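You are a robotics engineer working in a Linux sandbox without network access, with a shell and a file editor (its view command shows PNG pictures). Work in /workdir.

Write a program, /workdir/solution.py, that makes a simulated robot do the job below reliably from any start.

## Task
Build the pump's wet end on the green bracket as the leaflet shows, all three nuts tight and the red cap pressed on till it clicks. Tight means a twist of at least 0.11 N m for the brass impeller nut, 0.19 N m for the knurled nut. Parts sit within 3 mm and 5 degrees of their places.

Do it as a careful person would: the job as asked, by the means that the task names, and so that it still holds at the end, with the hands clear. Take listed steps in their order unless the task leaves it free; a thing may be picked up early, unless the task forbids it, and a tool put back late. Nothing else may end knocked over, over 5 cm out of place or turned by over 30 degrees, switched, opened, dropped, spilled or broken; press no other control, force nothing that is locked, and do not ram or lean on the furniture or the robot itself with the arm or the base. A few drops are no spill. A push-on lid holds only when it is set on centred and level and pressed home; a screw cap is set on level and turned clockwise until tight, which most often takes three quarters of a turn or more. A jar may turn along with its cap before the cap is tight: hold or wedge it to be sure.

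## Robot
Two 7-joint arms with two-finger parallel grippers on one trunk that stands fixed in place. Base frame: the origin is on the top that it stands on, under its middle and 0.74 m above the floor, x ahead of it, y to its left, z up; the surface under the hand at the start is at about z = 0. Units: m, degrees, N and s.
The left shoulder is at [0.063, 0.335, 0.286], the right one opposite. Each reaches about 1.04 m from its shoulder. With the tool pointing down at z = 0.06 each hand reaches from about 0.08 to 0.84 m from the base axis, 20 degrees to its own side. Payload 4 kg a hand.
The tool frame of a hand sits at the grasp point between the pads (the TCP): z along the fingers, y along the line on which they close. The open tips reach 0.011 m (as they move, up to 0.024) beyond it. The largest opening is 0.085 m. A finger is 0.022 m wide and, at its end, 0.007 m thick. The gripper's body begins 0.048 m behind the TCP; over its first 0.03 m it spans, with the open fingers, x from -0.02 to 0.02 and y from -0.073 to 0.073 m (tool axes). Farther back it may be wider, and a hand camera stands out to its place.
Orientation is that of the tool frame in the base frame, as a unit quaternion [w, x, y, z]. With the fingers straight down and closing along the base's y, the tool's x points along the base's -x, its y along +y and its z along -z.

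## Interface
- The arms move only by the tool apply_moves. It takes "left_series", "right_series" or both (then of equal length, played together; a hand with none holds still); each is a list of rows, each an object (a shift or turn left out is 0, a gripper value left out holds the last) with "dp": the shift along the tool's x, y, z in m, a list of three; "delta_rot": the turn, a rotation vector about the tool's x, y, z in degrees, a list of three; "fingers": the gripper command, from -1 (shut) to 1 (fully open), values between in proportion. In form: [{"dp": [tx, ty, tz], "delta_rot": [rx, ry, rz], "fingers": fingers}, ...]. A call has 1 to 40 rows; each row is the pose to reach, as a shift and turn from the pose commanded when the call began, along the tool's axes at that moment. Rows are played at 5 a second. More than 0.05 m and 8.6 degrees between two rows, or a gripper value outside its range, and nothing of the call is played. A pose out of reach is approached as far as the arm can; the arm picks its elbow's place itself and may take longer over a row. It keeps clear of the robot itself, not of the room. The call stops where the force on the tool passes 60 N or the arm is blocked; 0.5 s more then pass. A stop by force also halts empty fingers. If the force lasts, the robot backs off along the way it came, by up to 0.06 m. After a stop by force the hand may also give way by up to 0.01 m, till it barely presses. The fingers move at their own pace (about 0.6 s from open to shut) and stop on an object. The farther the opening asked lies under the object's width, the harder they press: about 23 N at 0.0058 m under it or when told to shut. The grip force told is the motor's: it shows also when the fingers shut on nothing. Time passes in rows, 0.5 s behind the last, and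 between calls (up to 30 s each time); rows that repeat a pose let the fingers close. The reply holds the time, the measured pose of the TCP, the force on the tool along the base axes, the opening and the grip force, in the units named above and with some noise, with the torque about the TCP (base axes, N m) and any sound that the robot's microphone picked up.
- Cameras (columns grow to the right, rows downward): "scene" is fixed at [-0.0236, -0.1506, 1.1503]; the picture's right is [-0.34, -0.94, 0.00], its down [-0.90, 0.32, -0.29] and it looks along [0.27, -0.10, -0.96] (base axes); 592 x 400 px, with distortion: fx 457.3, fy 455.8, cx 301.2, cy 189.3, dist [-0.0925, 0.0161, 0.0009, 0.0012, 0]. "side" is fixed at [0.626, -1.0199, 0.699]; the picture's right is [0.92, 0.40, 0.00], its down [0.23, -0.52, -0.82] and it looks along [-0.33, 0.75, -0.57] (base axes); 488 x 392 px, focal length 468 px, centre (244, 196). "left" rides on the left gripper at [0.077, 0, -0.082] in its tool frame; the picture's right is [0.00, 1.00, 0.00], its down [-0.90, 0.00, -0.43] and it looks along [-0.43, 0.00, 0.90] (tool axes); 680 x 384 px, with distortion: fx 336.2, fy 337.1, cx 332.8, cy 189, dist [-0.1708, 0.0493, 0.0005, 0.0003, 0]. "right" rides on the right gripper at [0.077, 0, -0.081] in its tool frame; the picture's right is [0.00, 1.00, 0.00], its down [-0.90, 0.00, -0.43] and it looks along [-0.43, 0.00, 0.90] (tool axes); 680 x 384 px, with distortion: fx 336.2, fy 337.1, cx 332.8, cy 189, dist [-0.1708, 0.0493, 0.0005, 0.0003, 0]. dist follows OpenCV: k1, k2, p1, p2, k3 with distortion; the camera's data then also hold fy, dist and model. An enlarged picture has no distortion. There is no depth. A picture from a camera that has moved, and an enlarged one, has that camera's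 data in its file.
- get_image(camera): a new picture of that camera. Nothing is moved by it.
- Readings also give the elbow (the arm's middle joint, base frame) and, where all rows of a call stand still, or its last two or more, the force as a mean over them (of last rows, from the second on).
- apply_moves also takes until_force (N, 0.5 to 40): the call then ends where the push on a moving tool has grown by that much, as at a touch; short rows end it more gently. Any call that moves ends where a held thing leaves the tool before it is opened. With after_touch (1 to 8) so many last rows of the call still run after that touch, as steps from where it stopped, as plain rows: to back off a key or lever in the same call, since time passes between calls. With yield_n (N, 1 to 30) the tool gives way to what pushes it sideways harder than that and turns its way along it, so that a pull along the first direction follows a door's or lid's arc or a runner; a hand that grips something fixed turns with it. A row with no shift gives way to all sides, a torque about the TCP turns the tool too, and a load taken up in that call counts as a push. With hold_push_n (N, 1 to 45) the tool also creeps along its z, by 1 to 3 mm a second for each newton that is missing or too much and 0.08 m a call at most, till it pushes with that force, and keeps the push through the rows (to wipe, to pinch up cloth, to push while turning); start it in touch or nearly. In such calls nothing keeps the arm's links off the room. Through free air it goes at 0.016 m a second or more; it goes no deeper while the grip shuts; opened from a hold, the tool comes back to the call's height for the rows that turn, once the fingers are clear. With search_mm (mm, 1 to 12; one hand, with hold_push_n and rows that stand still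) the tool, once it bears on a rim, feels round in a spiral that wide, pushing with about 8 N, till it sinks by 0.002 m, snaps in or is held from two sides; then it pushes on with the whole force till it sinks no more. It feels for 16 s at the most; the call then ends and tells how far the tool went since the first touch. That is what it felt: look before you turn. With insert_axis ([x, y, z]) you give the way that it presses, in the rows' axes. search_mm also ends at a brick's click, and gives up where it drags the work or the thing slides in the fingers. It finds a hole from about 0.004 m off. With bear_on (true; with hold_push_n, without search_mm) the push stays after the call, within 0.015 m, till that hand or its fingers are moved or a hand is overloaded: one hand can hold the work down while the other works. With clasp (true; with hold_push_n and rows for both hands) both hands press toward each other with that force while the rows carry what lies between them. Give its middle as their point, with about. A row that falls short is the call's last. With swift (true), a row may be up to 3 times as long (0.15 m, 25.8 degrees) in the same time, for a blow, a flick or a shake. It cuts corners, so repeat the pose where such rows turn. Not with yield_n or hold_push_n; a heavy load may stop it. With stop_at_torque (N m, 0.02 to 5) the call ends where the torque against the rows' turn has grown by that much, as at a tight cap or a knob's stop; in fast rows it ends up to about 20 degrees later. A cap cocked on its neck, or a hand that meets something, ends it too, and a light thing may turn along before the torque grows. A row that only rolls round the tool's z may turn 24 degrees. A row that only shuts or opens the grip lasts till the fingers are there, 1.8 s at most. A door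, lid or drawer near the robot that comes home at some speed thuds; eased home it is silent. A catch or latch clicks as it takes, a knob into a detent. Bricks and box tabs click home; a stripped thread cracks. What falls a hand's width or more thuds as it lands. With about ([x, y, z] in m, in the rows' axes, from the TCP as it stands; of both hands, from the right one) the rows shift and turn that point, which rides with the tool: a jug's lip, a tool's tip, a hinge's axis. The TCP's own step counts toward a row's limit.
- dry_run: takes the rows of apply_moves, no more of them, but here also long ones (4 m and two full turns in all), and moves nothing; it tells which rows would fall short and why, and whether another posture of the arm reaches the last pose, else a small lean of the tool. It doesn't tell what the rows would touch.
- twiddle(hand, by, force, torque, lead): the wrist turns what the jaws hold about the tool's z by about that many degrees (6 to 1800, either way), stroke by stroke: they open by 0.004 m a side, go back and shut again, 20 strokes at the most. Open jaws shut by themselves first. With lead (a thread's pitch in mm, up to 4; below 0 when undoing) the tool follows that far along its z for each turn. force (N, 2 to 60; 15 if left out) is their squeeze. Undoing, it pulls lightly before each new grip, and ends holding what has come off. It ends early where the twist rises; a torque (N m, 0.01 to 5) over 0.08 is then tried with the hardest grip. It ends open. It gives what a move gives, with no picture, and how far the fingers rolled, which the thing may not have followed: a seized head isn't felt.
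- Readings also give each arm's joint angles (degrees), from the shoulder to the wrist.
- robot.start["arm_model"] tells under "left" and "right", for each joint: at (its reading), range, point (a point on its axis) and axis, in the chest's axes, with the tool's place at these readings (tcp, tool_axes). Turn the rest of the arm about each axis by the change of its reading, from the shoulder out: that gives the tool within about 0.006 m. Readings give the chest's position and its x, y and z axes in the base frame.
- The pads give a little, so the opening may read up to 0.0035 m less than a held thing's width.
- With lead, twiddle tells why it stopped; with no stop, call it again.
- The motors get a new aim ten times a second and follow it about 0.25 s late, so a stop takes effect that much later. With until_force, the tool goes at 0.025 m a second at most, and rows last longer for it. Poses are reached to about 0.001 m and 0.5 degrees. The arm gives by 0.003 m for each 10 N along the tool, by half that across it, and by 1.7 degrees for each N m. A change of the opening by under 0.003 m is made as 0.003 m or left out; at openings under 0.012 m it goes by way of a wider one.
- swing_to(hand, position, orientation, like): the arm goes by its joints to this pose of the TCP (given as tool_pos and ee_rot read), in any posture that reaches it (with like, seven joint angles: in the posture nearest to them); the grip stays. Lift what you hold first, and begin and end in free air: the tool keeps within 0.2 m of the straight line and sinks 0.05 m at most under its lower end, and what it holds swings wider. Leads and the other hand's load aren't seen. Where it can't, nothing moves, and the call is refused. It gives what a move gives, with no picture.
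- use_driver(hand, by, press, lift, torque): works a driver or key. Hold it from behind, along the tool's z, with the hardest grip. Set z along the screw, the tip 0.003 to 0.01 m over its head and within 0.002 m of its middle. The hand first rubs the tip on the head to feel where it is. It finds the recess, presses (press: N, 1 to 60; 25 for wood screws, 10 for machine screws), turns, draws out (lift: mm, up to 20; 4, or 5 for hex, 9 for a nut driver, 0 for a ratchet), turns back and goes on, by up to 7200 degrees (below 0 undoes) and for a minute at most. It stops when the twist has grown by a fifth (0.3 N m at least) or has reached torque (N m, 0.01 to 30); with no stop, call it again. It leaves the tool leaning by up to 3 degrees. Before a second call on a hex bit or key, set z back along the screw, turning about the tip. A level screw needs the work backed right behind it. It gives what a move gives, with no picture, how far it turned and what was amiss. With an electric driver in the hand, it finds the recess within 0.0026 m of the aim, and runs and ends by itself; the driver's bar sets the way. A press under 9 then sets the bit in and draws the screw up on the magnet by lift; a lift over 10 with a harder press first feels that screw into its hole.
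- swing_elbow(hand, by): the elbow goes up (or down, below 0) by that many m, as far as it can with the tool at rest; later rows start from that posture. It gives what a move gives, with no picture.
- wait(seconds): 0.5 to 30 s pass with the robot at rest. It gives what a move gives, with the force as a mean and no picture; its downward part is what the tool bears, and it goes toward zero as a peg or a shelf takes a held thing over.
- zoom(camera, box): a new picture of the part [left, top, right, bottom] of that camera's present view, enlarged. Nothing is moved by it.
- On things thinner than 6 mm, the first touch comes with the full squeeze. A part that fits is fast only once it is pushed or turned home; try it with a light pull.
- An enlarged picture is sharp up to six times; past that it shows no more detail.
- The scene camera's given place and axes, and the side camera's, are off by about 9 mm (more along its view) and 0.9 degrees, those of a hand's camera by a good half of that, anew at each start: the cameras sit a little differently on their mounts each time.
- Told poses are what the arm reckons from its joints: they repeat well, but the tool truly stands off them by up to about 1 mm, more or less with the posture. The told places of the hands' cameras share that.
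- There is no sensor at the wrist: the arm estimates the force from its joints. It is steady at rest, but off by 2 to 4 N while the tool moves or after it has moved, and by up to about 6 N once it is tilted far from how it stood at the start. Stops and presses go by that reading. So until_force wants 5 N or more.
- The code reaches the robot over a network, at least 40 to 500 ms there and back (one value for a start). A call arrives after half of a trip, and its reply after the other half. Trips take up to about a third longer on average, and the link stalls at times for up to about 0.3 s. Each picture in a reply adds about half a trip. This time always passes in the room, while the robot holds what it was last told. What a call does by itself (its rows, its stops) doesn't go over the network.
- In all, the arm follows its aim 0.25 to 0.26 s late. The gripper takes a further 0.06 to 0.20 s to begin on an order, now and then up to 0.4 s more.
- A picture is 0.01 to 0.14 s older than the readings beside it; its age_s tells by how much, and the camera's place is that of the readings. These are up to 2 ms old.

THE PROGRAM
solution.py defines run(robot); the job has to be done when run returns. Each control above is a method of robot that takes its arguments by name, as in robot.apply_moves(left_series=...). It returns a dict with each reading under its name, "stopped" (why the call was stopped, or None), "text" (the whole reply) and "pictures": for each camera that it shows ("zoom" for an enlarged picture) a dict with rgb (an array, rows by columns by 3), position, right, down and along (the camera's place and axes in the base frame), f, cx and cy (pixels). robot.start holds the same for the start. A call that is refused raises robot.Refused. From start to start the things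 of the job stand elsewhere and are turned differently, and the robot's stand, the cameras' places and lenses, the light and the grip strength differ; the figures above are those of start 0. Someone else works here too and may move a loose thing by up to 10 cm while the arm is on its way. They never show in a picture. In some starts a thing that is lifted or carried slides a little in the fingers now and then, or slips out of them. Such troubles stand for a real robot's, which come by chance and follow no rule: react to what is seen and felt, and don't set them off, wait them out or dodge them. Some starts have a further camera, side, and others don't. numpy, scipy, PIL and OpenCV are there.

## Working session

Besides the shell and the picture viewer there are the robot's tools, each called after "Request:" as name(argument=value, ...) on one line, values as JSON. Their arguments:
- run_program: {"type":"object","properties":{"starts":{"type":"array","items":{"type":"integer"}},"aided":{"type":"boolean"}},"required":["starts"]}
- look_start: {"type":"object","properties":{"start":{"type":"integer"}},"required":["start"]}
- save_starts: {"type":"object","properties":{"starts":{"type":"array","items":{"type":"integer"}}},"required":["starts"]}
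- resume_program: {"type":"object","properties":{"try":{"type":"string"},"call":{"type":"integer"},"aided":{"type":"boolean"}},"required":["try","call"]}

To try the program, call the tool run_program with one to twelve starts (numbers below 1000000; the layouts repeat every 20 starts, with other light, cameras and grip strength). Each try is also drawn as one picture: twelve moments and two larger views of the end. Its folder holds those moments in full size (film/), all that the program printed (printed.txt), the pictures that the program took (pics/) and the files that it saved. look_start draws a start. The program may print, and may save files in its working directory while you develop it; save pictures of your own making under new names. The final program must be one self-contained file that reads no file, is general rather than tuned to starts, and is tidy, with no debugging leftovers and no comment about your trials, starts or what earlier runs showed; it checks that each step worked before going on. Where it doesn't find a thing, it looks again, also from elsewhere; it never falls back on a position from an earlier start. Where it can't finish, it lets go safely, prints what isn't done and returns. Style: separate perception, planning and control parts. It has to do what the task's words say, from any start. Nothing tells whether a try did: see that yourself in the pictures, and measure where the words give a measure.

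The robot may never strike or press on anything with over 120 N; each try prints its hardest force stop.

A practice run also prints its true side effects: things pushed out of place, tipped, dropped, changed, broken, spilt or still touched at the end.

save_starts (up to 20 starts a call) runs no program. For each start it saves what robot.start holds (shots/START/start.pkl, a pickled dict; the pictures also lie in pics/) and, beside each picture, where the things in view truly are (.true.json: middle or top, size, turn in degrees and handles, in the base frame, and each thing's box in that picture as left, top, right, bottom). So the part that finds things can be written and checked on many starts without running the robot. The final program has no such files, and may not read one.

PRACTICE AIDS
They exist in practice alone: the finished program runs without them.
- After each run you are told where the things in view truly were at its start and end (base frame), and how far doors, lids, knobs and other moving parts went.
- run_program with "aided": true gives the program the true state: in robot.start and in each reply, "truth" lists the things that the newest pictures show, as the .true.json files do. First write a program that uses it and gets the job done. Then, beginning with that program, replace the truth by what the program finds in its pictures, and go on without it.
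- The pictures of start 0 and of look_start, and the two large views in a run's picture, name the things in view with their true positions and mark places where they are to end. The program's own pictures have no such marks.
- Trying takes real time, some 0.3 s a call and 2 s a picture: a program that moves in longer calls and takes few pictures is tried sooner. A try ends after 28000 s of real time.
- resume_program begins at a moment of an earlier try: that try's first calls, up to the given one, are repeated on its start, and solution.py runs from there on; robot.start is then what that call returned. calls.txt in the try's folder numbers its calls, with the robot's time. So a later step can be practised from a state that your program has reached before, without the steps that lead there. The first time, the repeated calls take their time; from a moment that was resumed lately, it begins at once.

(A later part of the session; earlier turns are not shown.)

```bash
cd /workdir; cat src/f_hands.py src/g_crew.py
```

```text
# ======================================================================================
# Control: the hands
# ======================================================================================

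ELBOW_FROM_WALL = 0.115  # the least distance of an elbow's middle


class Trouble(Exception):
    """A step did not work out."""


class Link:
    """The line to the robot, with its latest readings and the sounds that it has heard."""

    def __init__(self, robot):
        self.robot, self.readings, self.sounds = robot, robot.start, ""

    def call(self, name, **arguments):
        try:
            reply = getattr(self.robot, name)(**arguments)
        except self.robot.Refused as refusal:
            raise Trouble(f"the robot refused {name}: {refusal}") from refusal
        if "left_tool_pos" in reply:
            self.readings = reply
        self.sounds += str(reply.get("heard") or "")
        return reply

    def has_heard(self, *sounds):
        return any(sound in self.sounds for sound in sounds)


class Hand:
    """One arm with its gripper and its camera."""

    def __init__(self, link, side):
        self.link, self.side, self.arm = link, side, Arm(link.readings, side)
        picture = link.readings["pictures"][side]
        self.lens = Lens(picture)
        self.told_mount = self.pose.inverse() @ told_camera(picture)
        self.mount_error = Pose()
        self.bracket = None        # where this hand finds the bracket
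        self.aim = self.pose       # the pose last commanded
        self.opening = WIDEST      # the opening last commanded
        self.held = None           # a Thing, its pose in the tool frame
        self.grip = 0.0            # the opening at which it was taken

    def reading(self, name):
        return self.link.readings[f"{self.side}_{name}"]

    @property
    def pose(self):
        w, x, y, z = self.reading("ee_rot")
        return Pose(self.reading("tool_pos"), Rotation.from_quat([x, y, z, w]).as_matrix())

    @property
    def width(self):
        return self.reading("grip_width")

    @property
    def angles(self):
        return np.array(self.reading("joint angles"))

    @property
    def twist(self):
        """How far the elbow has wandered round from its place on top."""
        return abs(self.angles[2])

    @property
    def winding(self):
        """How far the tool is rolled from the middle of the wrist's range."""
        roll = self.arm.sense * self.angles[6]
        return roll + wrap(self.arm.polar(self.aim)[3] - 180 - roll)

    @property
    def skeleton(self):
        return self.arm.skeleton(np.array(self.reading("elbow")), self.pose)

    @property
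    def mount(self):
        return self.told_mount @ self.mount_error

    @property
    def body(self):
        """Points of the hand and of what it holds, in the tool frame."""
        if self.held:
            return np.vstack([hand_points(round(self.grip / MM)), self.held.pose.out(self.held.kind.hull)])
        return hand_points(round(max(self.opening, self.width) / MM))

    @property
    def load(self):
        """The pose of what it holds."""
        return self.pose @ self.held.pose

    def rows(self, poses):
        steps = [self.aim.inverse() @ pose for pose in poses]
        fingers = float(np.clip(2 * self.opening / WIDEST - 1, -1, 1))
        return {f"{self.side}_series": [{"dp": step.p.tolist(), "delta_rot": rotvec_of(step.R).tolist(), "fingers": fingers}
                                        for step in steps]}

    def safe_rows(self, poses, least_gap):
        """How many of the poses may go into one call: few if they take the elbow near the wall, none that take it too near."""
        gaps = self.arm.wall_gap(np.array(list(self.arm.elbow_path(self.angles, poses))))
        clear, far = (int(np.cumprod(gaps > least).sum()) for least in (least_gap, least_gap + 0.08))
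        return min(clear, far + 4)

    def follow(self, poses, rest=0, **options):
        """Moves through the poses and rests for so many rows. Returns why it was stopped, or None."""
        poses, stopped, lifts = list(poses) + [poses[-1]] * rest, None, 0
        least_gap = min(ELBOW_FROM_WALL, self.arm.wall_gap(np.array(self.reading("elbow"))) - 8 * MM)
        while poses and not stopped:
            batch = list(takewhile(lambda pose: length(rotvec_of(self.aim.R.T @ pose.R)) < 165, poses[:40]))
            count = len(batch) if options else self.safe_rows(batch, least_gap)
            if not count:
                lifts += 1
                self.link.call("swing_elbow", hand=self.side, by=0.3)
                stopped = "the elbow would meet the wall" if lifts > 12 else None
                continue
            stopped = self.link.call("apply_moves", **self.rows(poses[:count]), **options)["stopped"]
            self.aim, poses = poses[count - 1], poses[count:]
            if any("out of reach" in name for name in self.link.readings):
                stopped = stopped or "the arm fell short"
        if stopped or "hold_push_n" in options:
            self.aim = self.pose
        if self.held and (self.width < self.grip / 2 or "left the tool" in str(stopped)):
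            name, self.held = self.held.kind.name, None
            raise Trouble(f"the {name} left the fingers")
        return stopped

    def move(self, goal, rest=0):
        """A straight move through free air."""
        stopped = self.follow(straight(self.aim, goal), rest)
        if stopped:
            raise Trouble(stopped)

    def feel(self, goal, force, step=0.01):
        """A slow straight move that ends at a touch, with the aim on its line. Returns the touch's height, or None."""
        start, way = self.aim, goal.p - self.aim.p
        if not self.follow(straight(start, goal, step), rest=1, until_force=force):
            return None
        height = self.pose.p[2]
        self.follow([self.aim])
        self.aim = between(start, goal, (self.pose.p - start.p) @ way / max(way @ way, MM ** 2))
        return height

    def lower(self, goal, force, deep_enough, step=0.01):
        """Feels its way down toward the goal. Returns False if it is stopped twice at the same height, above deep_enough."""
        last = np.inf
        for _ in range(4):
            height = self.feel(goal, force, step)
            if height is None or height < deep_enough:
                if height and self.pose.p[2] > height + 0.7 * MM:
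                    self.move(self.aim.at_height(height + 0.3 * MM))
                return True
            if abs(height - last) < MM:
                break
            last = height
            self.move(goal.at_height(last + 3 * MM), rest=1)
        return False

    def feel_about(self):
        """Bears down on what it touches and feels round in a small spiral for the way in."""
        self.follow([self.aim], rest=2, hold_push_n=9, search_mm=2, insert_axis=(-UP @ self.aim.R).tolist())

    def settle(self, goal, within=0.35 * MM):
        """Goes to a pose and takes out what the arm misses it by. Short steps stick, so each new try takes a run-up."""
        self.move(goal, rest=2)
        for attempt in range(7):
            miss, askew = self.pose.p - goal.p, length(rotvec_of(goal.R.T @ self.pose.R)) > 0.7
            if length(miss[:2]) < within and abs(miss[2]) < MM and not askew:
                return
            self.aim = Pose(goal.p + miss * (1 if length(miss) > MM else 0.5), self.pose.R if askew else goal.R)
            self.follow([goal.shifted(direction(140 * attempt) * 2.5 * MM + UP * MM), goal], rest=2)

    def set_opening(self, opening):
        self.opening = opening
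        self.follow([self.aim], rest=1)

    def let_go(self):
        self.held = None
        self.set_opening(min(WIDEST, self.grip + 9 * MM))

    def swing(self, goal):
        """Goes by the joints to a pose high over everything, and into the posture with the elbow up."""
        x, y, z, w = Rotation.from_matrix(goal.R).as_quat()
        stopped = self.link.call("swing_to", hand=self.side, position=goal.p.tolist(), orientation=[w, x, y, z],
                                 like=self.arm.posture(goal).tolist())["stopped"]
        self.aim = self.pose if stopped else goal
        if stopped:
            raise Trouble(stopped)

    def can_follow(self, poses):
        """Whether the robot finds these poses in reach and clear of itself."""
        poses = poses[::-1][::len(poses) // 40 + 1][::-1]
        return "fall short" not in self.link.call("dry_run", **self.rows(poses))["text"]

    def roll(self, by):
        now = self.arm.polar(self.aim)
        stopped = self.follow(sweep(self.arm, [now, now + [0, 0, 0, by, 0]]), rest=1)
        if stopped:
            raise Trouble(stopped)

    def unwind(self):
        """Rolls back by a flat or two if the wrist is near the end of its range."""
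        if abs(self.winding) > 145 or abs(self.angles[6]) > 150:
            self.roll(-120 * np.sign(self.winding))

    def twiddle(self, by, pitch, torque):
        """Turns the nut between the open fingers. Returns whether the twist rose to the torque.

        The hand first goes back by whole flats, so that its strokes keep to the middle of the wrist's range.
        """
        flats = round((np.sign(by) * min(abs(by), 180) / 2 - self.winding) / 60)
        if flats:
            self.roll(60 * flats)
        stopped = self.link.call("twiddle", hand=self.side, by=float(by), force=15, torque=torque, lead=pitch)["stopped"]
        self.aim, self.opening = Pose.tool(self.pose.p, self.pose.yaw), self.width
        if stopped and "twist" not in stopped:
            raise Trouble(stopped)
        self.unwind()
        return bool(stopped)

    def view_of(self, picture):
        """A picture of this hand's camera, with the fingers marked as hiding what lies behind them."""
        camera = told_camera(picture) @ self.mount_error
        view = View(picture, camera, camera @ self.mount.inverse())
        for low, high in finger_boxes(self.width):
            view.cover(view.tool.out(box_points(np.minimum(low, high) - MM, np.maximum(low, high) + MM)))
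        return view

    def look(self, points=None):
        """A view of everything ahead, or an enlarged one of these points."""
        if points is None:
            return self.view_of(self.link.call("get_image", camera=self.side)["pictures"][self.side])
        pixels = self.lens.pixels((self.pose @ self.mount).into(points))
        return self.zoom(zoom_box(pixels, self.lens.size))

    def look_at(self, thing, margin=5 * MM):
        low, high = np.array([[-1, -1, 0], [1, 1, 0]]) * thing.kind.radius + [[0, 0, 0], [0, 0, thing.kind.height]]
        return self.look(thing.pose.out(box_points(low - margin, high + margin)))

    def zoom(self, box):
        return self.view_of(self.link.call("zoom", camera=self.side, box=box)["pictures"]["zoom"])


# ======================================================================================
# Control: getting about, and looking round the bench
# ======================================================================================

MOST_TWIST = 55


class Crew:
    """The two hands. One of them works while the other waits out of the way."""

    def __init__(self, robot):
        self.link = Link(robot)
        self.hands = {side: Hand(self.link, side) for side in SIDES}
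        self.arms = {side: hand.arm for side, hand in self.hands.items()}
        self.room = Room(self.arms.values())
        self.active = None

    def other(self, hand):
        return next(other for other in self.hands.values() if other is not hand)

    def go(self, hand, goal, rest=0):
        route = plan_route(hand.arm, self.room, hand.aim, goal, hand.body, hand.held)
        stopped = hand.follow(route, rest) if route else "there is no clear way"
        if stopped:
            raise Trouble(stopped)

    def try_to_go(self, hand, goal, beyond=()):
        """Goes to the goal, and comes to rest there, if the robot can get there and to the poses beyond it."""
        route = plan_route(hand.arm, self.room, hand.aim, goal, hand.body if hand.held else hand_points(85), hand.held)
        if not route or not hand.can_follow(route + list(beyond)):
            return False
        stopped = hand.follow(route, rest=4)
        if stopped:
            raise Trouble(stopped)
        return True

    def go_home(self, hand, most_twist=MOST_TWIST):
        """Takes a hand high over the bench, and there brings its elbow up again if it has wandered."""
        home = plan_home(hand.arm, self.room, hand.arm.polar(hand.aim)[3])
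        self.go(hand, home)
        if hand.twist > most_twist:
            hand.swing(home)

    def park(self, hand):
        self.go_home(hand)
        hand.swing(hand.arm.parking)
        self.active = None

    def park_both(self):
        """Gives each arm its place to wait and takes it there, the one that is in the other's way first."""
        waiting = sorted(self.hands.values(), key=lambda hand: length(hand.pose.p - self.room.bracket.p))
        for hand in waiting:
            hand.arm.parking = plan_parking(hand.arm, self.room, self.other(hand).arm)
        for _ in range(6):
            hand = waiting.pop(0)
            hand.arm.neighbour = self.other(hand).skeleton
            try:
                self.park(hand)
            except Trouble:
                waiting.append(hand)
            if not waiting:
                for hand in self.hands.values():
                    hand.arm.neighbour = self.other(hand).skeleton
                return
        raise Trouble("the arms cannot get out of each other's way")

    def engage(self, hand):
        """Makes this the working hand, with its elbow well up."""
        if self.active is not hand:
            if self.active:
                self.park(self.active)
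            hand.arm.neighbour = self.other(hand).skeleton
            hand.swing(plan_home(hand.arm, self.room))
            self.active = hand
        elif hand.twist > MOST_TWIST and not hand.held:
            self.go_home(hand)

    def travel(self, hand, goal, rest=0):
        self.engage(hand)
        self.go(hand, goal, rest)

    def turn_eye(self, hand, point, yaw, lean, distance):
        """Turns the hand's camera on a point, from about the side that is asked. Returns whether that could be done."""
        self.engage(hand)
        poses = plan_eyes(hand.arm, self.room, hand.mount, point, yaw, lean, distance)
        return any(self.try_to_go(hand, pose) for pose in islice(poses, 8))


class Scout:
    """Finds out where things are, and enters them in the room."""

    def __init__(self, crew):
        self.crew, self.room, self.hands = crew, crew.room, list(crew.hands.values())
        self.fixed_cameras = {name: Lens(picture) for name, picture in crew.link.readings["pictures"].items() if name not in SIDES}

    def fixed_view(self, camera, box=None):
        if box:
            picture = self.crew.link.call("zoom", camera=camera, box=box)["pictures"]["zoom"]
        else:
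            picture = self.crew.link.call("get_image", camera=camera)["pictures"][camera]
        return View(picture, told_camera(picture))

    def wide_views(self):
        return [self.fixed_view(camera) for camera in self.fixed_cameras] + [hand.look() for hand in self.hands]

    def map_bench(self):
        """Finds the bracket and the leaflet, and takes the arms out of the way."""
        self.room.bracket, views = self.seek_bracket()
        self.place_leaflet(views, self.room.bracket.nudged([0, 300, 0, 0, 0, 0]))
        self.crew.park_both()

    def seek_bracket(self):
        """Returns the bracket's pose and the views that were taken. Till it is found, the hands only draw back and turn."""
        for turn_by in (0, 0, 45, -45, 90, -90, None):
            views = self.wide_views()
            bracket = find_bracket(views[-2:]) or find_bracket(
                [self.fixed_view(camera, box) for camera, lens in self.fixed_cameras.items() for box in tile_boxes(lens.size)])
            if bracket:
                return bracket, views
            for hand in self.hands if turn_by is not None else ():
                now = hand.arm.polar(hand.aim)
                drawn_back = np.r_[min(now[0], 0.3), now[1], HOME_HEIGHT, now[3:]]
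                turned = np.r_[drawn_back[:3], 180 + turn_by, 0] if now[0] < 0.31 else drawn_back
                hand.follow(sweep(hand.arm, [now, drawn_back, turned]), rest=3)
        raise Trouble("the bracket is nowhere to be seen")

    def place_leaflet(self, views, near):
        leaflet, _ = fit_leaflet(views, near, 0.15, np.arange(-9, 10, 3))
        self.room.leaflet, _ = fit_leaflet(views, leaflet, 0.02, np.arange(-3, 4))

    def bracket_shape(self, bracket):
        return BRACKET.shape.among([(thing.kind.shape, bracket.inverse() @ thing.pose) for thing in self.room.built])

    def calibrate(self, hand):
        """Looks at the bracket from several sides, to learn how the hand's camera sits and where the bracket is."""
        if hand.bracket:
            return
        near, sightings, span = self.room.bracket, [], 0.04
        hand.opening = WIDEST
        for yaw, lean in ((180, 15), (115, -10), (245, -10), (180, -25), (140, 10), (220, 10), (90, 0), (270, 0)):
            if not self.crew.turn_eye(hand, near.out([0, 0, 0.06]), yaw, lean, 0.29):
                continue
            view = hand.look(near.out(box_points((-0.07 - span, -0.05 - span, 0), (0.07 + span, 0.05 + span, SHAFT_TOP))))
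            seen = fit_bracket_closely(view, self.bracket_shape(near), near, span)
            if seen.score > 0.45:
                sightings.append((view.camera, view.camera.inverse() @ seen.pose))
                near, span = Pose.upright(seen.pose.p * [1, 1, 0], seen.pose.yaw), 0.02
            answers = [solve_mount(chosen, near) for chosen in combinations(sightings, 4)]
            mount_error, bracket, miss = min(answers, key=lambda answer: answer[2], default=(None, None, np.inf))
            if miss < 0.5 * MM:
                first = not any(other.bracket for other in self.hands)
                hand.mount_error, hand.bracket, self.room.bracket = mount_error, bracket, bracket
                if first:
                    self.check_leaflet(hand)
                return
        raise Trouble(f"the {hand.side} camera's views of the bracket do not agree")

    def check_leaflet(self, hand):
        """Looks at the leaflet with a camera that is known to be true."""
        leaflet = self.room.leaflet
        yaw = (leaflet.yaw + 90 - heading(leaflet.p - hand.arm.shoulder)) % 360
        if self.crew.turn_eye(hand, leaflet.out([0, -0.07, 0.04]), np.clip(yaw, 110, 250), 0, 0.45):
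            self.place_leaflet([hand.look()], leaflet)

    def mask(self, view):
        """Marks what hides the bench in a view."""
        profile = (LEAFLET_FOOT * 1.06, -LEAFLET_FOOT, LEAFLET_FOOT + LEAFLET_RISE * [1, 1, 1.03])
        corners = [point + [sign * 0.51 * LEAFLET_SIZE[0], 0, 0] for sign in (1, -1) for point in profile]
        view.cover(self.room.leaflet.out(np.vstack([np.linspace(a, b, 12) for a, b in product(corners, corners)])))
        view.cover(self.room.bracket.out(box_points(PLATE[0] * [1, 1, 0], PLATE[1])))
        view.cover(box_points(*STAND_PLATE, 0.02))
        for thing in self.room.built:
            view.cover(thing.pose.out(thing.kind.hull))
        for x, y, radius, top in self.room.robot:
            view.cover(np.vstack([ring_points(radius, z, 8) for z in np.linspace(0, top, 12)]) + [x, y, 0])
        return view

    def missing(self, kind):
        """How many parts of a kind are neither built in nor known to be on the bench."""
        return self.room.unbuilt(kind) - len(self.room.known(kind))

    def identify(self, hand, guesses):
        """Takes an enlarged look at a place; returns the part that stands there, or None."""
        largest = max(guesses, key=lambda guess: guess.kind.radius)
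        span = 12 * MM if any(guess.kind in self.room.upset for guess in guesses) else 4 * MM
        return recognise(self.mask(hand.look_at(largest, span + 4 * MM)), guesses, span, self.room.possible())

    def scan(self, hand, views):
        """Enters the parts that these views of the hand's camera show."""
        guesses = []
        for top, kind in product([TopView(self.mask(view)) for view in views], filter(self.room.unbuilt, PARTS)):
            guesses += top.candidates(kind, 0.28 if kind.faint else 0.45)
            if kind in self.room.upset and self.missing(kind) > 0:
                guesses += top.lumps(kind)
        guesses.sort(key=lambda guess: -guess.score)
        for sign, known in self.room.cartons.items():
            self.room.cartons[sign] = free_of_cartons(views, self.room.leaflet, sign, known)
        while guesses:
            place = guesses[0].pose.p
            here = [guess for guess in guesses if length(guess.pose.p - place) < 12 * MM]
            guesses = [guess for guess in guesses if guess not in here]
            on_free_bench = self.room.gaps(place[None] + UP * 0.005, self.room.robot)[0] > -0.02
            is_new = all(length(thing.pose.p - place) > min(thing.kind.radius, 0.022) + 0.008 for thing in self.room.known())
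            thing = self.identify(hand, here) if on_free_bench and is_new else None
            if thing:
                self.enter(thing)

    def enter(self, thing):
        """Adds a part to the room. If that makes one too many stand upright, the nearest of them has been moved there."""
        distance = lambda other: length(other.pose.p - thing.pose.p)
        self.room.loose = [other for other in self.room.loose if other.is_sure or distance(other) > 0.02]
        thing.doubted = len(self.room.misses_at(thing)) >= 2
        others = [other for other in self.room.known(thing.kind) if other.kind is thing.kind]
        if thing.is_sure and len(others) >= self.room.unbuilt(thing.kind) > 0:
            self.room.loose.remove(min(others, key=distance))
        self.room.loose.append(thing)

    def survey(self, kinds, around, height, looks):
        """Looks over the bench, outward from a place, until no part of these kinds is missing."""
        cells = self.room.free_cells()
        worth = np.exp(-np.linalg.norm(cells - around * [1, 1, 0], axis=1) / 0.15)
        for _ in range(looks):
            if not any(self.missing(kind) > 0 for kind in kinds):
                return
            hands = sorted(self.hands, key=lambda hand: hand is not self.crew.active)
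            hand, pose = plan_lookout(hands, self.room, cells, worth, height)
            if hand is None:
                return
            self.calibrate(hand)
            hand.opening = WIDEST
            self.crew.engage(hand)
            eye = (pose @ hand.mount).p
            near = np.linalg.norm((cells - eye)[:, :2], axis=1) < eye[2]
            worth[near] *= 0.7
            if self.crew.try_to_go(hand, pose):
                views = [hand.zoom(box) for box in tile_boxes(hand.lens.size)]
                self.scan(hand, views)
                patches = cells[:, None] + ring_points(0.025, 0.01, 6)
                shown = np.any([view.shows(view.pixels(patches)).all(1) for view in views], axis=0)
                worth[near & shown & self.room.in_sight(eye, cells)] *= 0.02
```

```bash
cd /workdir; cat src/h_job.py
```

```text
# ======================================================================================
# Control: fetching the parts
# ======================================================================================

class Picker:
    """Takes parts from the bench."""

    def __init__(self, crew, scout):
        self.crew, self.scout, self.room = crew, scout, crew.room

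    def fetch(self, kind):
        """Returns a hand that holds a part of this kind as it is to be fitted; till then, it is set down and taken anew."""
        if self.scout.missing(kind) > 0:
            self.search(kind)
        things = self.likely(kind) or [thing for thing in self.room.loose if thing.kind.part is kind]
        for _ in range(4):
            if self.pick_up(things).suits:
                return self.crew.active
            things = [self.set_down(self.crew.active)]
        raise Trouble("it cannot be taken as it has to be fitted")

    def likely(self, kind):
        """The parts of a kind that are worth a try."""
        return self.room.known(kind) or [thing for thing in self.room.loose if thing.kind.part is kind and not thing.doubted]

    def search(self, kind):
        """Looks for a part round the working hand, and failing that, takes stock of the whole bench anew."""
        self.room.upset.add(kind)
        self.scout.survey([kind], self.crew.active.pose.p, 0.3, 3)
        if not self.likely(kind):
            self.crew.go_home(self.crew.active)
            self.room.loose.clear()
            self.scout.survey(PARTS, self.room.bracket.p, 0.34, 14)

    def forget(self, things):
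        self.room.loose = [other for other in self.room.loose if all(length(other.pose.p - thing.pose.p) > 0.012 for thing in things)]

    def approach(self, things):
        """Brings a hand over one of the things, for the best grasp that the robot can make; the working hand is preferred."""
        costs = {grasp: grasp.cost for thing in things for grasp in plan_grasps(self.crew.arms, self.room, thing)}
        for _ in range(min(len(costs), 50)):
            grasp = min(costs, key=lambda grasp: costs[grasp] + 12 * (self.crew.hands[grasp.side] is not self.crew.active))
            costs = {other: cost + other.likeness(grasp) for other, cost in costs.items() if other is not grasp}
            hand = self.crew.hands[grasp.side]
            self.scout.calibrate(hand)
            self.crew.engage(hand)
            hand.opening = grasp.opening
            if self.crew.try_to_go(hand, grasp.hover, [grasp.pose]):
                return hand, grasp
        self.forget(things)
        self.room.misses += [Grasp(thing, "", 0, 0) for thing in things] * 2
        raise Trouble("none is to be seen within reach")

    def spot(self, hand, grasp):
        """Looks what stands under the hovering hand. Returns the grasp, set right by what is seen."""
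        thing = grasp.thing
        seen = recognise(hand.look_at(thing, 10 * MM), [thing], 8 * MM, self.room.possible())
        self.forget([thing])
        if seen:
            self.scout.enter(seen)
        if not (seen and seen.rests_like(thing)):
            raise Trouble("it is no longer as it was")
        return grasp.adjusted(seen)

    def spot_closely(self, hand, grasp):
        """Looks once more at an upright part that the fingers have come near to."""
        thing = grasp.thing
        if thing.kind in PARTS:
            seen = fit_standing([hand.look_at(thing)], thing.kind, thing.pose)
            if seen.score < 0.55 * min(thing.score, 0.7):
                self.forget([thing])
                raise Trouble("it is no longer as it was")
            thing.pose = seen.pose
        return grasp.adjusted(thing)

    def pick_up(self, things):
        hand, grasp = self.approach(things)
        try:
            grasp = self.take(hand, self.spot(hand, grasp))
        except Trouble:
            self.room.misses.append(grasp)
            raise
        self.room.misses = [miss for miss in self.room.misses if miss not in self.room.misses_at(grasp.thing)]
        on_the_work = length((grasp.pose.p - self.room.bracket.p)[:2]) < 0.07
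        hand.move(grasp.pose.shifted(UP * max(HOVER, on_the_work * (SHAFT_TOP + 0.015 - grasp.thing.pose.p[2]))))
        return grasp

    def take(self, hand, grasp):
        """Goes down from over a part and shuts the fingers on it."""
        thing, kind = grasp.thing, grasp.thing.kind
        self.scout.scan(hand, [hand.look()])
        if self.room.clearance(grasp.pose.out(hand.body), thing) < -MM:
            raise Trouble("something stands in the way")
        hand.settle(grasp.pose.shifted(UP * (kind.height - kind.grip_level + 0.006)), within=0.7 * MM)
        grasp = self.spot_closely(hand, grasp)
        if not hand.lower(grasp.pose, 8, grasp.pose.p[2] + MM):
            raise Trouble("the fingers met something")
        hand.move(hand.aim, rest=1)
        self.spot_closely(hand, grasp)
        hand.set_opening(0)
        self.forget([thing])
        if abs(hand.width - kind.grip_width) > 4 * MM:
            hand.set_opening(grasp.opening)
            raise Trouble("the fingers missed it")
        hand.held, hand.grip = Thing(kind.part, hand.pose.inverse() @ thing.pose @ kind.attitude), hand.width
        hand.held.pose.p[1] = 0
        return grasp

    def set_down(self, hand):
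        """Leaves the held part in a free place, upright if the hand can lean that far."""
        leans = [lean for _, lean in plan_righting(hand.held.pose)]
        if leans[0] > 25:
            self.crew.go_home(hand, 25)
        plan = partial(plan_set_downs, self.crew.arms, hand.side, self.room, hand.held, hand.body)
        goals = (goal for lean in leans for goal in islice(plan(lean), 25))
        goal = next((goal for goal in goals if self.crew.try_to_go(hand, goal.shifted(UP * 0.02), [goal])), None)
        if goal is None:
            raise Trouble("there is no free place to set it down")
        hand.lower(goal.shifted(-UP * 2 * MM), 6, goal.p[2] + 2 * MM, step=0.005)
        thing = at_rest(hand.held.kind, hand.load)
        hand.let_go()
        self.room.loose.append(thing)
        hand.move(hand.aim.shifted(UP * HOVER))
        return thing


# ======================================================================================
# Control: fitting the parts
# ======================================================================================

OVER_THE_WORK = 0.18        # the height of a hand that looks at the work
SIDES_OF_VIEW = (0, -35, 35, -70)  # turns of that hand; bright steel looks different from each side
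LOWEST_TURNING_TIPS = 0.128  # lower than this, fingers that turn a knurled nut would meet the cover's inlet


class Fitter:
    """Puts parts on the bracket and makes them fast."""

    def __init__(self, crew, scout):
        self.crew, self.scout, self.room = crew, scout, crew.room
        self.offers = dict.fromkeys(STEPS, 0)  # how often each step's part has been held over its seat

    def check_load(self, hand):
        """Looks how the part lies in the fingers."""
        seen = fit_held(hand.look_at(Thing(hand.held.kind, hand.load), 8 * MM), hand.held)
        if seen.score < (0.25 if seen.kind.faint else 0.35):
            raise Trouble("it does not lie in the fingers as it should")
        hand.held = seen
        if hand.load.tilt > (4 if seen.kind in NUTS else 9):
            raise Trouble("it lies askew in the fingers")

    def line_up(self, hand, step):
        """Holds the part just over its shaft or stud. Returns its seat, as measured from there, and the tool's yaw."""
        seat = hand.bracket @ step.seat
        yaw = plan_fitting_yaw(hand.arm, hand.held, seat, hand.bracket)
        if step.kind in NUTS:
            yaw += SIDES_OF_VIEW[self.offers[step] % len(SIDES_OF_VIEW)]
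        self.crew.travel(hand, tool_over(hand.held, seat.at_height(step.entry + 0.015), yaw), rest=4)
        self.offers[step] += 1
        self.check_load(hand)
        view = hand.look(hand.bracket.out(box_points((-0.07, -0.05, 0), (0.07, 0.05, SHAFT_TOP))))
        view.cover(hand.load.out(step.kind.hull))
        seat = refit_bracket(view, self.scout.bracket_shape(hand.bracket), hand.bracket) @ step.seat
        hand.settle(tool_over(hand.held, seat.at_height(step.entry + 0.004), yaw))
        return seat, yaw

    def put_on(self, hand, step):
        """Lowers the held part onto its shaft or stud and leaves it there."""
        for _ in range(3):
            seat, yaw = self.line_up(hand, step)
            way = self.start_nut if step.pitch else self.nest if step.kind in CASINGS else self.slide_on
            if way(hand, step, seat, yaw):
                return
            hand.move(hand.aim.shifted(UP * (step.entry + 0.015 - hand.load.p[2])))
        raise Trouble("it does not go down")

    def slide_on(self, hand, step, seat, yaw):
        """Lowers the part as far as the shaft lets the hand go, and lets it go there. Returns whether it went down."""
        goal = tool_over(hand.held, seat.shifted(-UP * 1.5 * MM), yaw)
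        goal = goal.at_height(max(goal.p[2], SHAFT_TOP - PALM_BEHIND_TCP + 1.5 * MM))
        deep_enough = tool_over(hand.held, seat.at_height(step.entry - MM), yaw).p[2] if step.kind is CAP else goal.p[2] + 3.5 * MM
        if not hand.lower(goal, 10, deep_enough):
            hand.feel_about()
            if not hand.lower(hand.pose.at_height(goal.p[2]), 10, deep_enough):
                return False
        hand.let_go()
        return True

    def nest(self, hand, step, seat, yaw):
        """Sets a casing over its spigot and lets it go there. Returns whether it went down."""
        seated = tool_over(hand.held, seat, yaw)
        over = seated.shifted(UP * 6 * MM)
        if not hand.lower(over, 10, over.p[2] + MM):
            return False
        hand.settle(over)
        deep_enough = seated.p[2] + 1.3 * MM
        if not hand.lower(seated.shifted(-UP * 2 * MM), 8, deep_enough, step=0.004):
            hand.feel_about()
            if hand.pose.p[2] > deep_enough:
                return False
        hand.let_go()
        return True

    def start_nut(self, hand, step, seat, yaw):
        """Presses the nut on its thread and gives it half a turn. Returns whether it went onto the thread."""
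        deep_enough = tool_over(hand.held, seat.at_height(step.entry - step.lead_in), yaw).p[2]
        if not hand.lower(tool_over(hand.held, seat, yaw), 7, deep_enough, step=0.004):
            hand.feel_about()
            if hand.pose.p[2] > deep_enough + step.lead_in / 2:
                return False
        axis = Pose(hand.aim.out(hand.held.pose.p))
        hand.follow([axis.nudged([0, 0, 0, 0, 0, -by]) @ axis.inverse() @ hand.aim for by in range(8, 161, 8)], hold_push_n=5)
        if hand.pose.p[2] > deep_enough:
            return False
        hand.let_go()
        return True

    def rise(self, hand):
        hand.move(hand.aim.at_height(max(OVER_THE_WORK, hand.aim.p[2] + 0.02)), rest=4)

    def go_over(self, hand, step, turned=0):
        """Brings the empty hand to where it looks down on a seat."""
        seat = hand.bracket @ step.seat
        nothing = Thing(step.kind, Pose.tool([0, 0, 0], 0).inverse())
        yaw = plan_fitting_yaw(hand.arm, nothing, seat, hand.bracket) + turned
        hand.opening = min(WIDEST, step.kind.grip_width + 12 * MM)
        self.crew.travel(hand, Pose.tool(seat.at_height(max(OVER_THE_WORK, seat.p[2] + 0.06)).p, yaw), rest=4)

    def look_for(self, hand, step):
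        """The part on or over its seat, looked for from several sides; or None."""
        self.rise(hand)
        for turned in SIDES_OF_VIEW:
            self.go_over(hand, step, turned)
            seen = self.examine(hand, step)
            if seen:
                return seen
        return None

    def find(self, hand, step):
        return self.examine(hand, step) or self.look_for(hand, step)

    def examine(self, hand, step):
        """The part as it is seen on or over its seat, or None."""
        seat = hand.bracket @ step.seat
        others = [thing for thing in self.room.built if length(thing.pose.p - seat.p) > MM or thing.kind is not step.kind]
        view = hand.look_at(Thing(step.kind, seat), 0.012)
        seen = fit_seated(view, step.kind, seat, others)
        return seen if is_borne_out(view, seen, 0.16) else None

    def reach_for_nut(self, hand, step):
        """Sets the open fingers round a nut that is on its thread. Returns how far it stands over its seat."""
        hand.move(hand.aim, rest=2)
        nut = self.find(hand, step)
        if nut is None:
            raise Trouble("it is not on its thread")
        seat = hand.bracket @ step.seat
        gap = nut.pose.p[2] - seat.p[2]
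        yaw = hand.pose.yaw + (wrap(nut.pose.yaw - hand.pose.yaw, 60) if step.kind.flats else 0)
        goal = Grasp(Thing(step.kind, seat.at_height(nut.pose.p[2])), hand.side, yaw, 0).pose
        if step.kind is KNURLED_NUT:
            lowest = LOWEST_TURNING_TIPS + tip_reach(step.kind.grip_width) + np.clip(gap, 0, 2.5 * MM)
            goal = goal.at_height(max(goal.p[2], lowest))
        if hand.pose.p[2] > goal.p[2] + 4 * MM:
            hand.move(goal.at_height(hand.aim.p[2]))
            if not hand.lower(goal, 8, goal.p[2] + 2 * MM):
                raise Trouble("the fingers met something")
        hand.settle(goal, within=0.6 * MM)
        return gap

    def run_down(self, hand, step):
        """Turns a nut of the cover down till it nearly bears; any farther, and alone, it would tip the cover."""
        for _ in range(6):
            by = 360 * (self.reach_for_nut(hand, step) - 0.6 * MM) / (step.pitch * MM)
            if by < 90 or hand.twiddle(min(by, 900), step.pitch, 1.15 * step.torque) or by <= 900:
                return
        raise Trouble("it does not run down")

    def tighten(self, hand, step):
        """Turns a nut till it twice withstands more twist than it has to."""
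        for _ in range(7):
            by = 360 * self.reach_for_nut(hand, step) / (step.pitch * MM)
            if hand.twiddle(np.clip(by + 360, 360, 900), step.pitch, 1.15 * step.torque):
                if any(hand.twiddle(60, step.pitch, factor * step.torque) for factor in (1.7, 1.15)):
                    return
        raise Trouble("it does not get tight")

    def clamp_cover(self):
        """Tightens the cover's nuts. If one gets tight too high up, the other has tipped the cover and is eased off."""
        hand = self.crew.active
        for step, other in (COVER_NUTS[::-1], COVER_NUTS):
            self.go_over(hand, step)
            self.tighten(hand, step)
            self.rise(hand)
            nut = self.find(hand, step)
            if nut and nut.pose.p[2] > step.seat.p[2] + 2 * MM:
                self.go_over(hand, other)
                self.reach_for_nut(hand, other)
                hand.twiddle(-400, -other.pitch, 5 * other.torque)
                raise Trouble("the cover is not level")

    def press_home(self, hand, step):
        """Presses the cap down with the nearly shut fingers, till it clicks."""
        seat = hand.bracket @ step.seat
        over = Pose.tool(seat.at_height(step.entry + CAP.height + 0.006 + tip_reach(0)).p, hand.pose.yaw)
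        hand.move(over)
        hand.set_opening(0.016)
        for _ in range(3):
            hand.feel(over.shifted(-UP * 0.036), 38, step=0.002)
            hand.follow(straight(hand.aim, over))
            if hand.link.has_heard("snap", "click"):
                hand.set_opening(WIDEST)
                return
        raise Trouble("it does not click")


# ======================================================================================
# Control: the job
# ======================================================================================

ATTEMPTS = 20


def is_seated(seen, step):
    return bool(seen) and seen.pose.p[2] < step.seat.p[2] + 2.8 * MM


class Job:
    """Goes through the steps of the leaflet."""

    def __init__(self, robot):
        self.crew = Crew(robot)
        self.scout, self.room = Scout(self.crew), self.crew.room
        self.picker, self.fitter = Picker(self.crew, self.scout), Fitter(self.crew, self.scout)

    def persist(self, name, action):
        """Tries an action till it works, getting clear after each failure."""
        for _ in range(ATTEMPTS):
            try:
                return action()
            except Trouble as trouble:
                print(f"Trouble with the {name}: {trouble}.")
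                self.get_clear()
        raise Trouble(f"the {name} could not be managed")

    def get_clear(self):
        """Lifts the working hand away from what it was at, and sets down what it holds."""
        hand = self.crew.active
        if hand:
            with suppress(Trouble):
                if not hand.held and hand.opening < 0.02:
                    hand.set_opening(0.03)
                way = straight(hand.aim, hand.aim.at_height(max(hand.aim.p[2] + 0.02, 0.2)), 0.025)
                hand.follow([hand.aim, *takewhile(lambda pose: box_gaps(pose.out(hand.body), *STAND_PLATE).min() > 0, way)])
                if hand.aim.p[2] > 0.19 and abs(hand.angles[6]) > 170:
                    hand.unwind()
                if hand.held:
                    self.picker.set_down(hand)

    def prepare(self):
        self.scout.map_bench()
        self.persist("survey", lambda: self.scout.survey(PARTS, self.room.bracket.p, HOME_HEIGHT, 8))

    def do(self, step):
        self.persist(step.kind.name, partial(self.fit, step))
        if step is COVER_NUTS[-1]:
            self.persist("knurled nuts", self.fitter.clamp_cover)

    def fit(self, step):
        """Gets a part onto its seat, unless an earlier attempt has left it there, and makes it fast."""
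        fitter = self.fitter
        if not (fitter.offers[step] and self.scout.missing(step.kind) > 0 and self.is_in_place(step)):
            hand = self.picker.fetch(step.kind)
            self.crew.link.sounds = ""
            fitter.put_on(hand, step)
        hand = self.crew.active
        if step.kind is CAP:
            fitter.press_home(hand, step)
        elif step.kind is BRASS_NUT:
            fitter.tighten(hand, step)
        elif step.kind is KNURLED_NUT:
            fitter.run_down(hand, step)
        fitter.rise(hand)
        if step.kind is not KNURLED_NUT and not is_seated(fitter.find(hand, step), step):
            raise Trouble("it is not to be seen on its seat")
        self.room.built.append(Thing(step.kind, hand.bracket @ step.seat))

    def is_in_place(self, step):
        """Whether the part is found on its seat or ready to be driven there. One that has stuck counts as loose again."""
        seen = self.fitter.look_for(self.crew.active, step)
        if seen and not (step.pitch or step.kind is CAP or is_seated(seen, step)):
            self.room.loose.append(replace(seen, pose=Pose.upright(seen.pose.p, seen.pose.yaw)))
            return False
        return bool(seen)

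    def stand_clear(self):
        self.get_clear()
        if self.crew.active:
            with suppress(Trouble):
                self.crew.go_home(self.crew.active)


def run(robot):
    job, left = Job(robot), list(STEPS)
    try:
        job.prepare()
        while left:
            job.do(left[0])
            left.pop(0)
    except Trouble as trouble:
        print(f"Stopping: {trouble}.")
    job.stand_clear()
    print("Not done: " + ", ".join(step.kind.name for step in left) + "." if left else "The wet end is built.")
```

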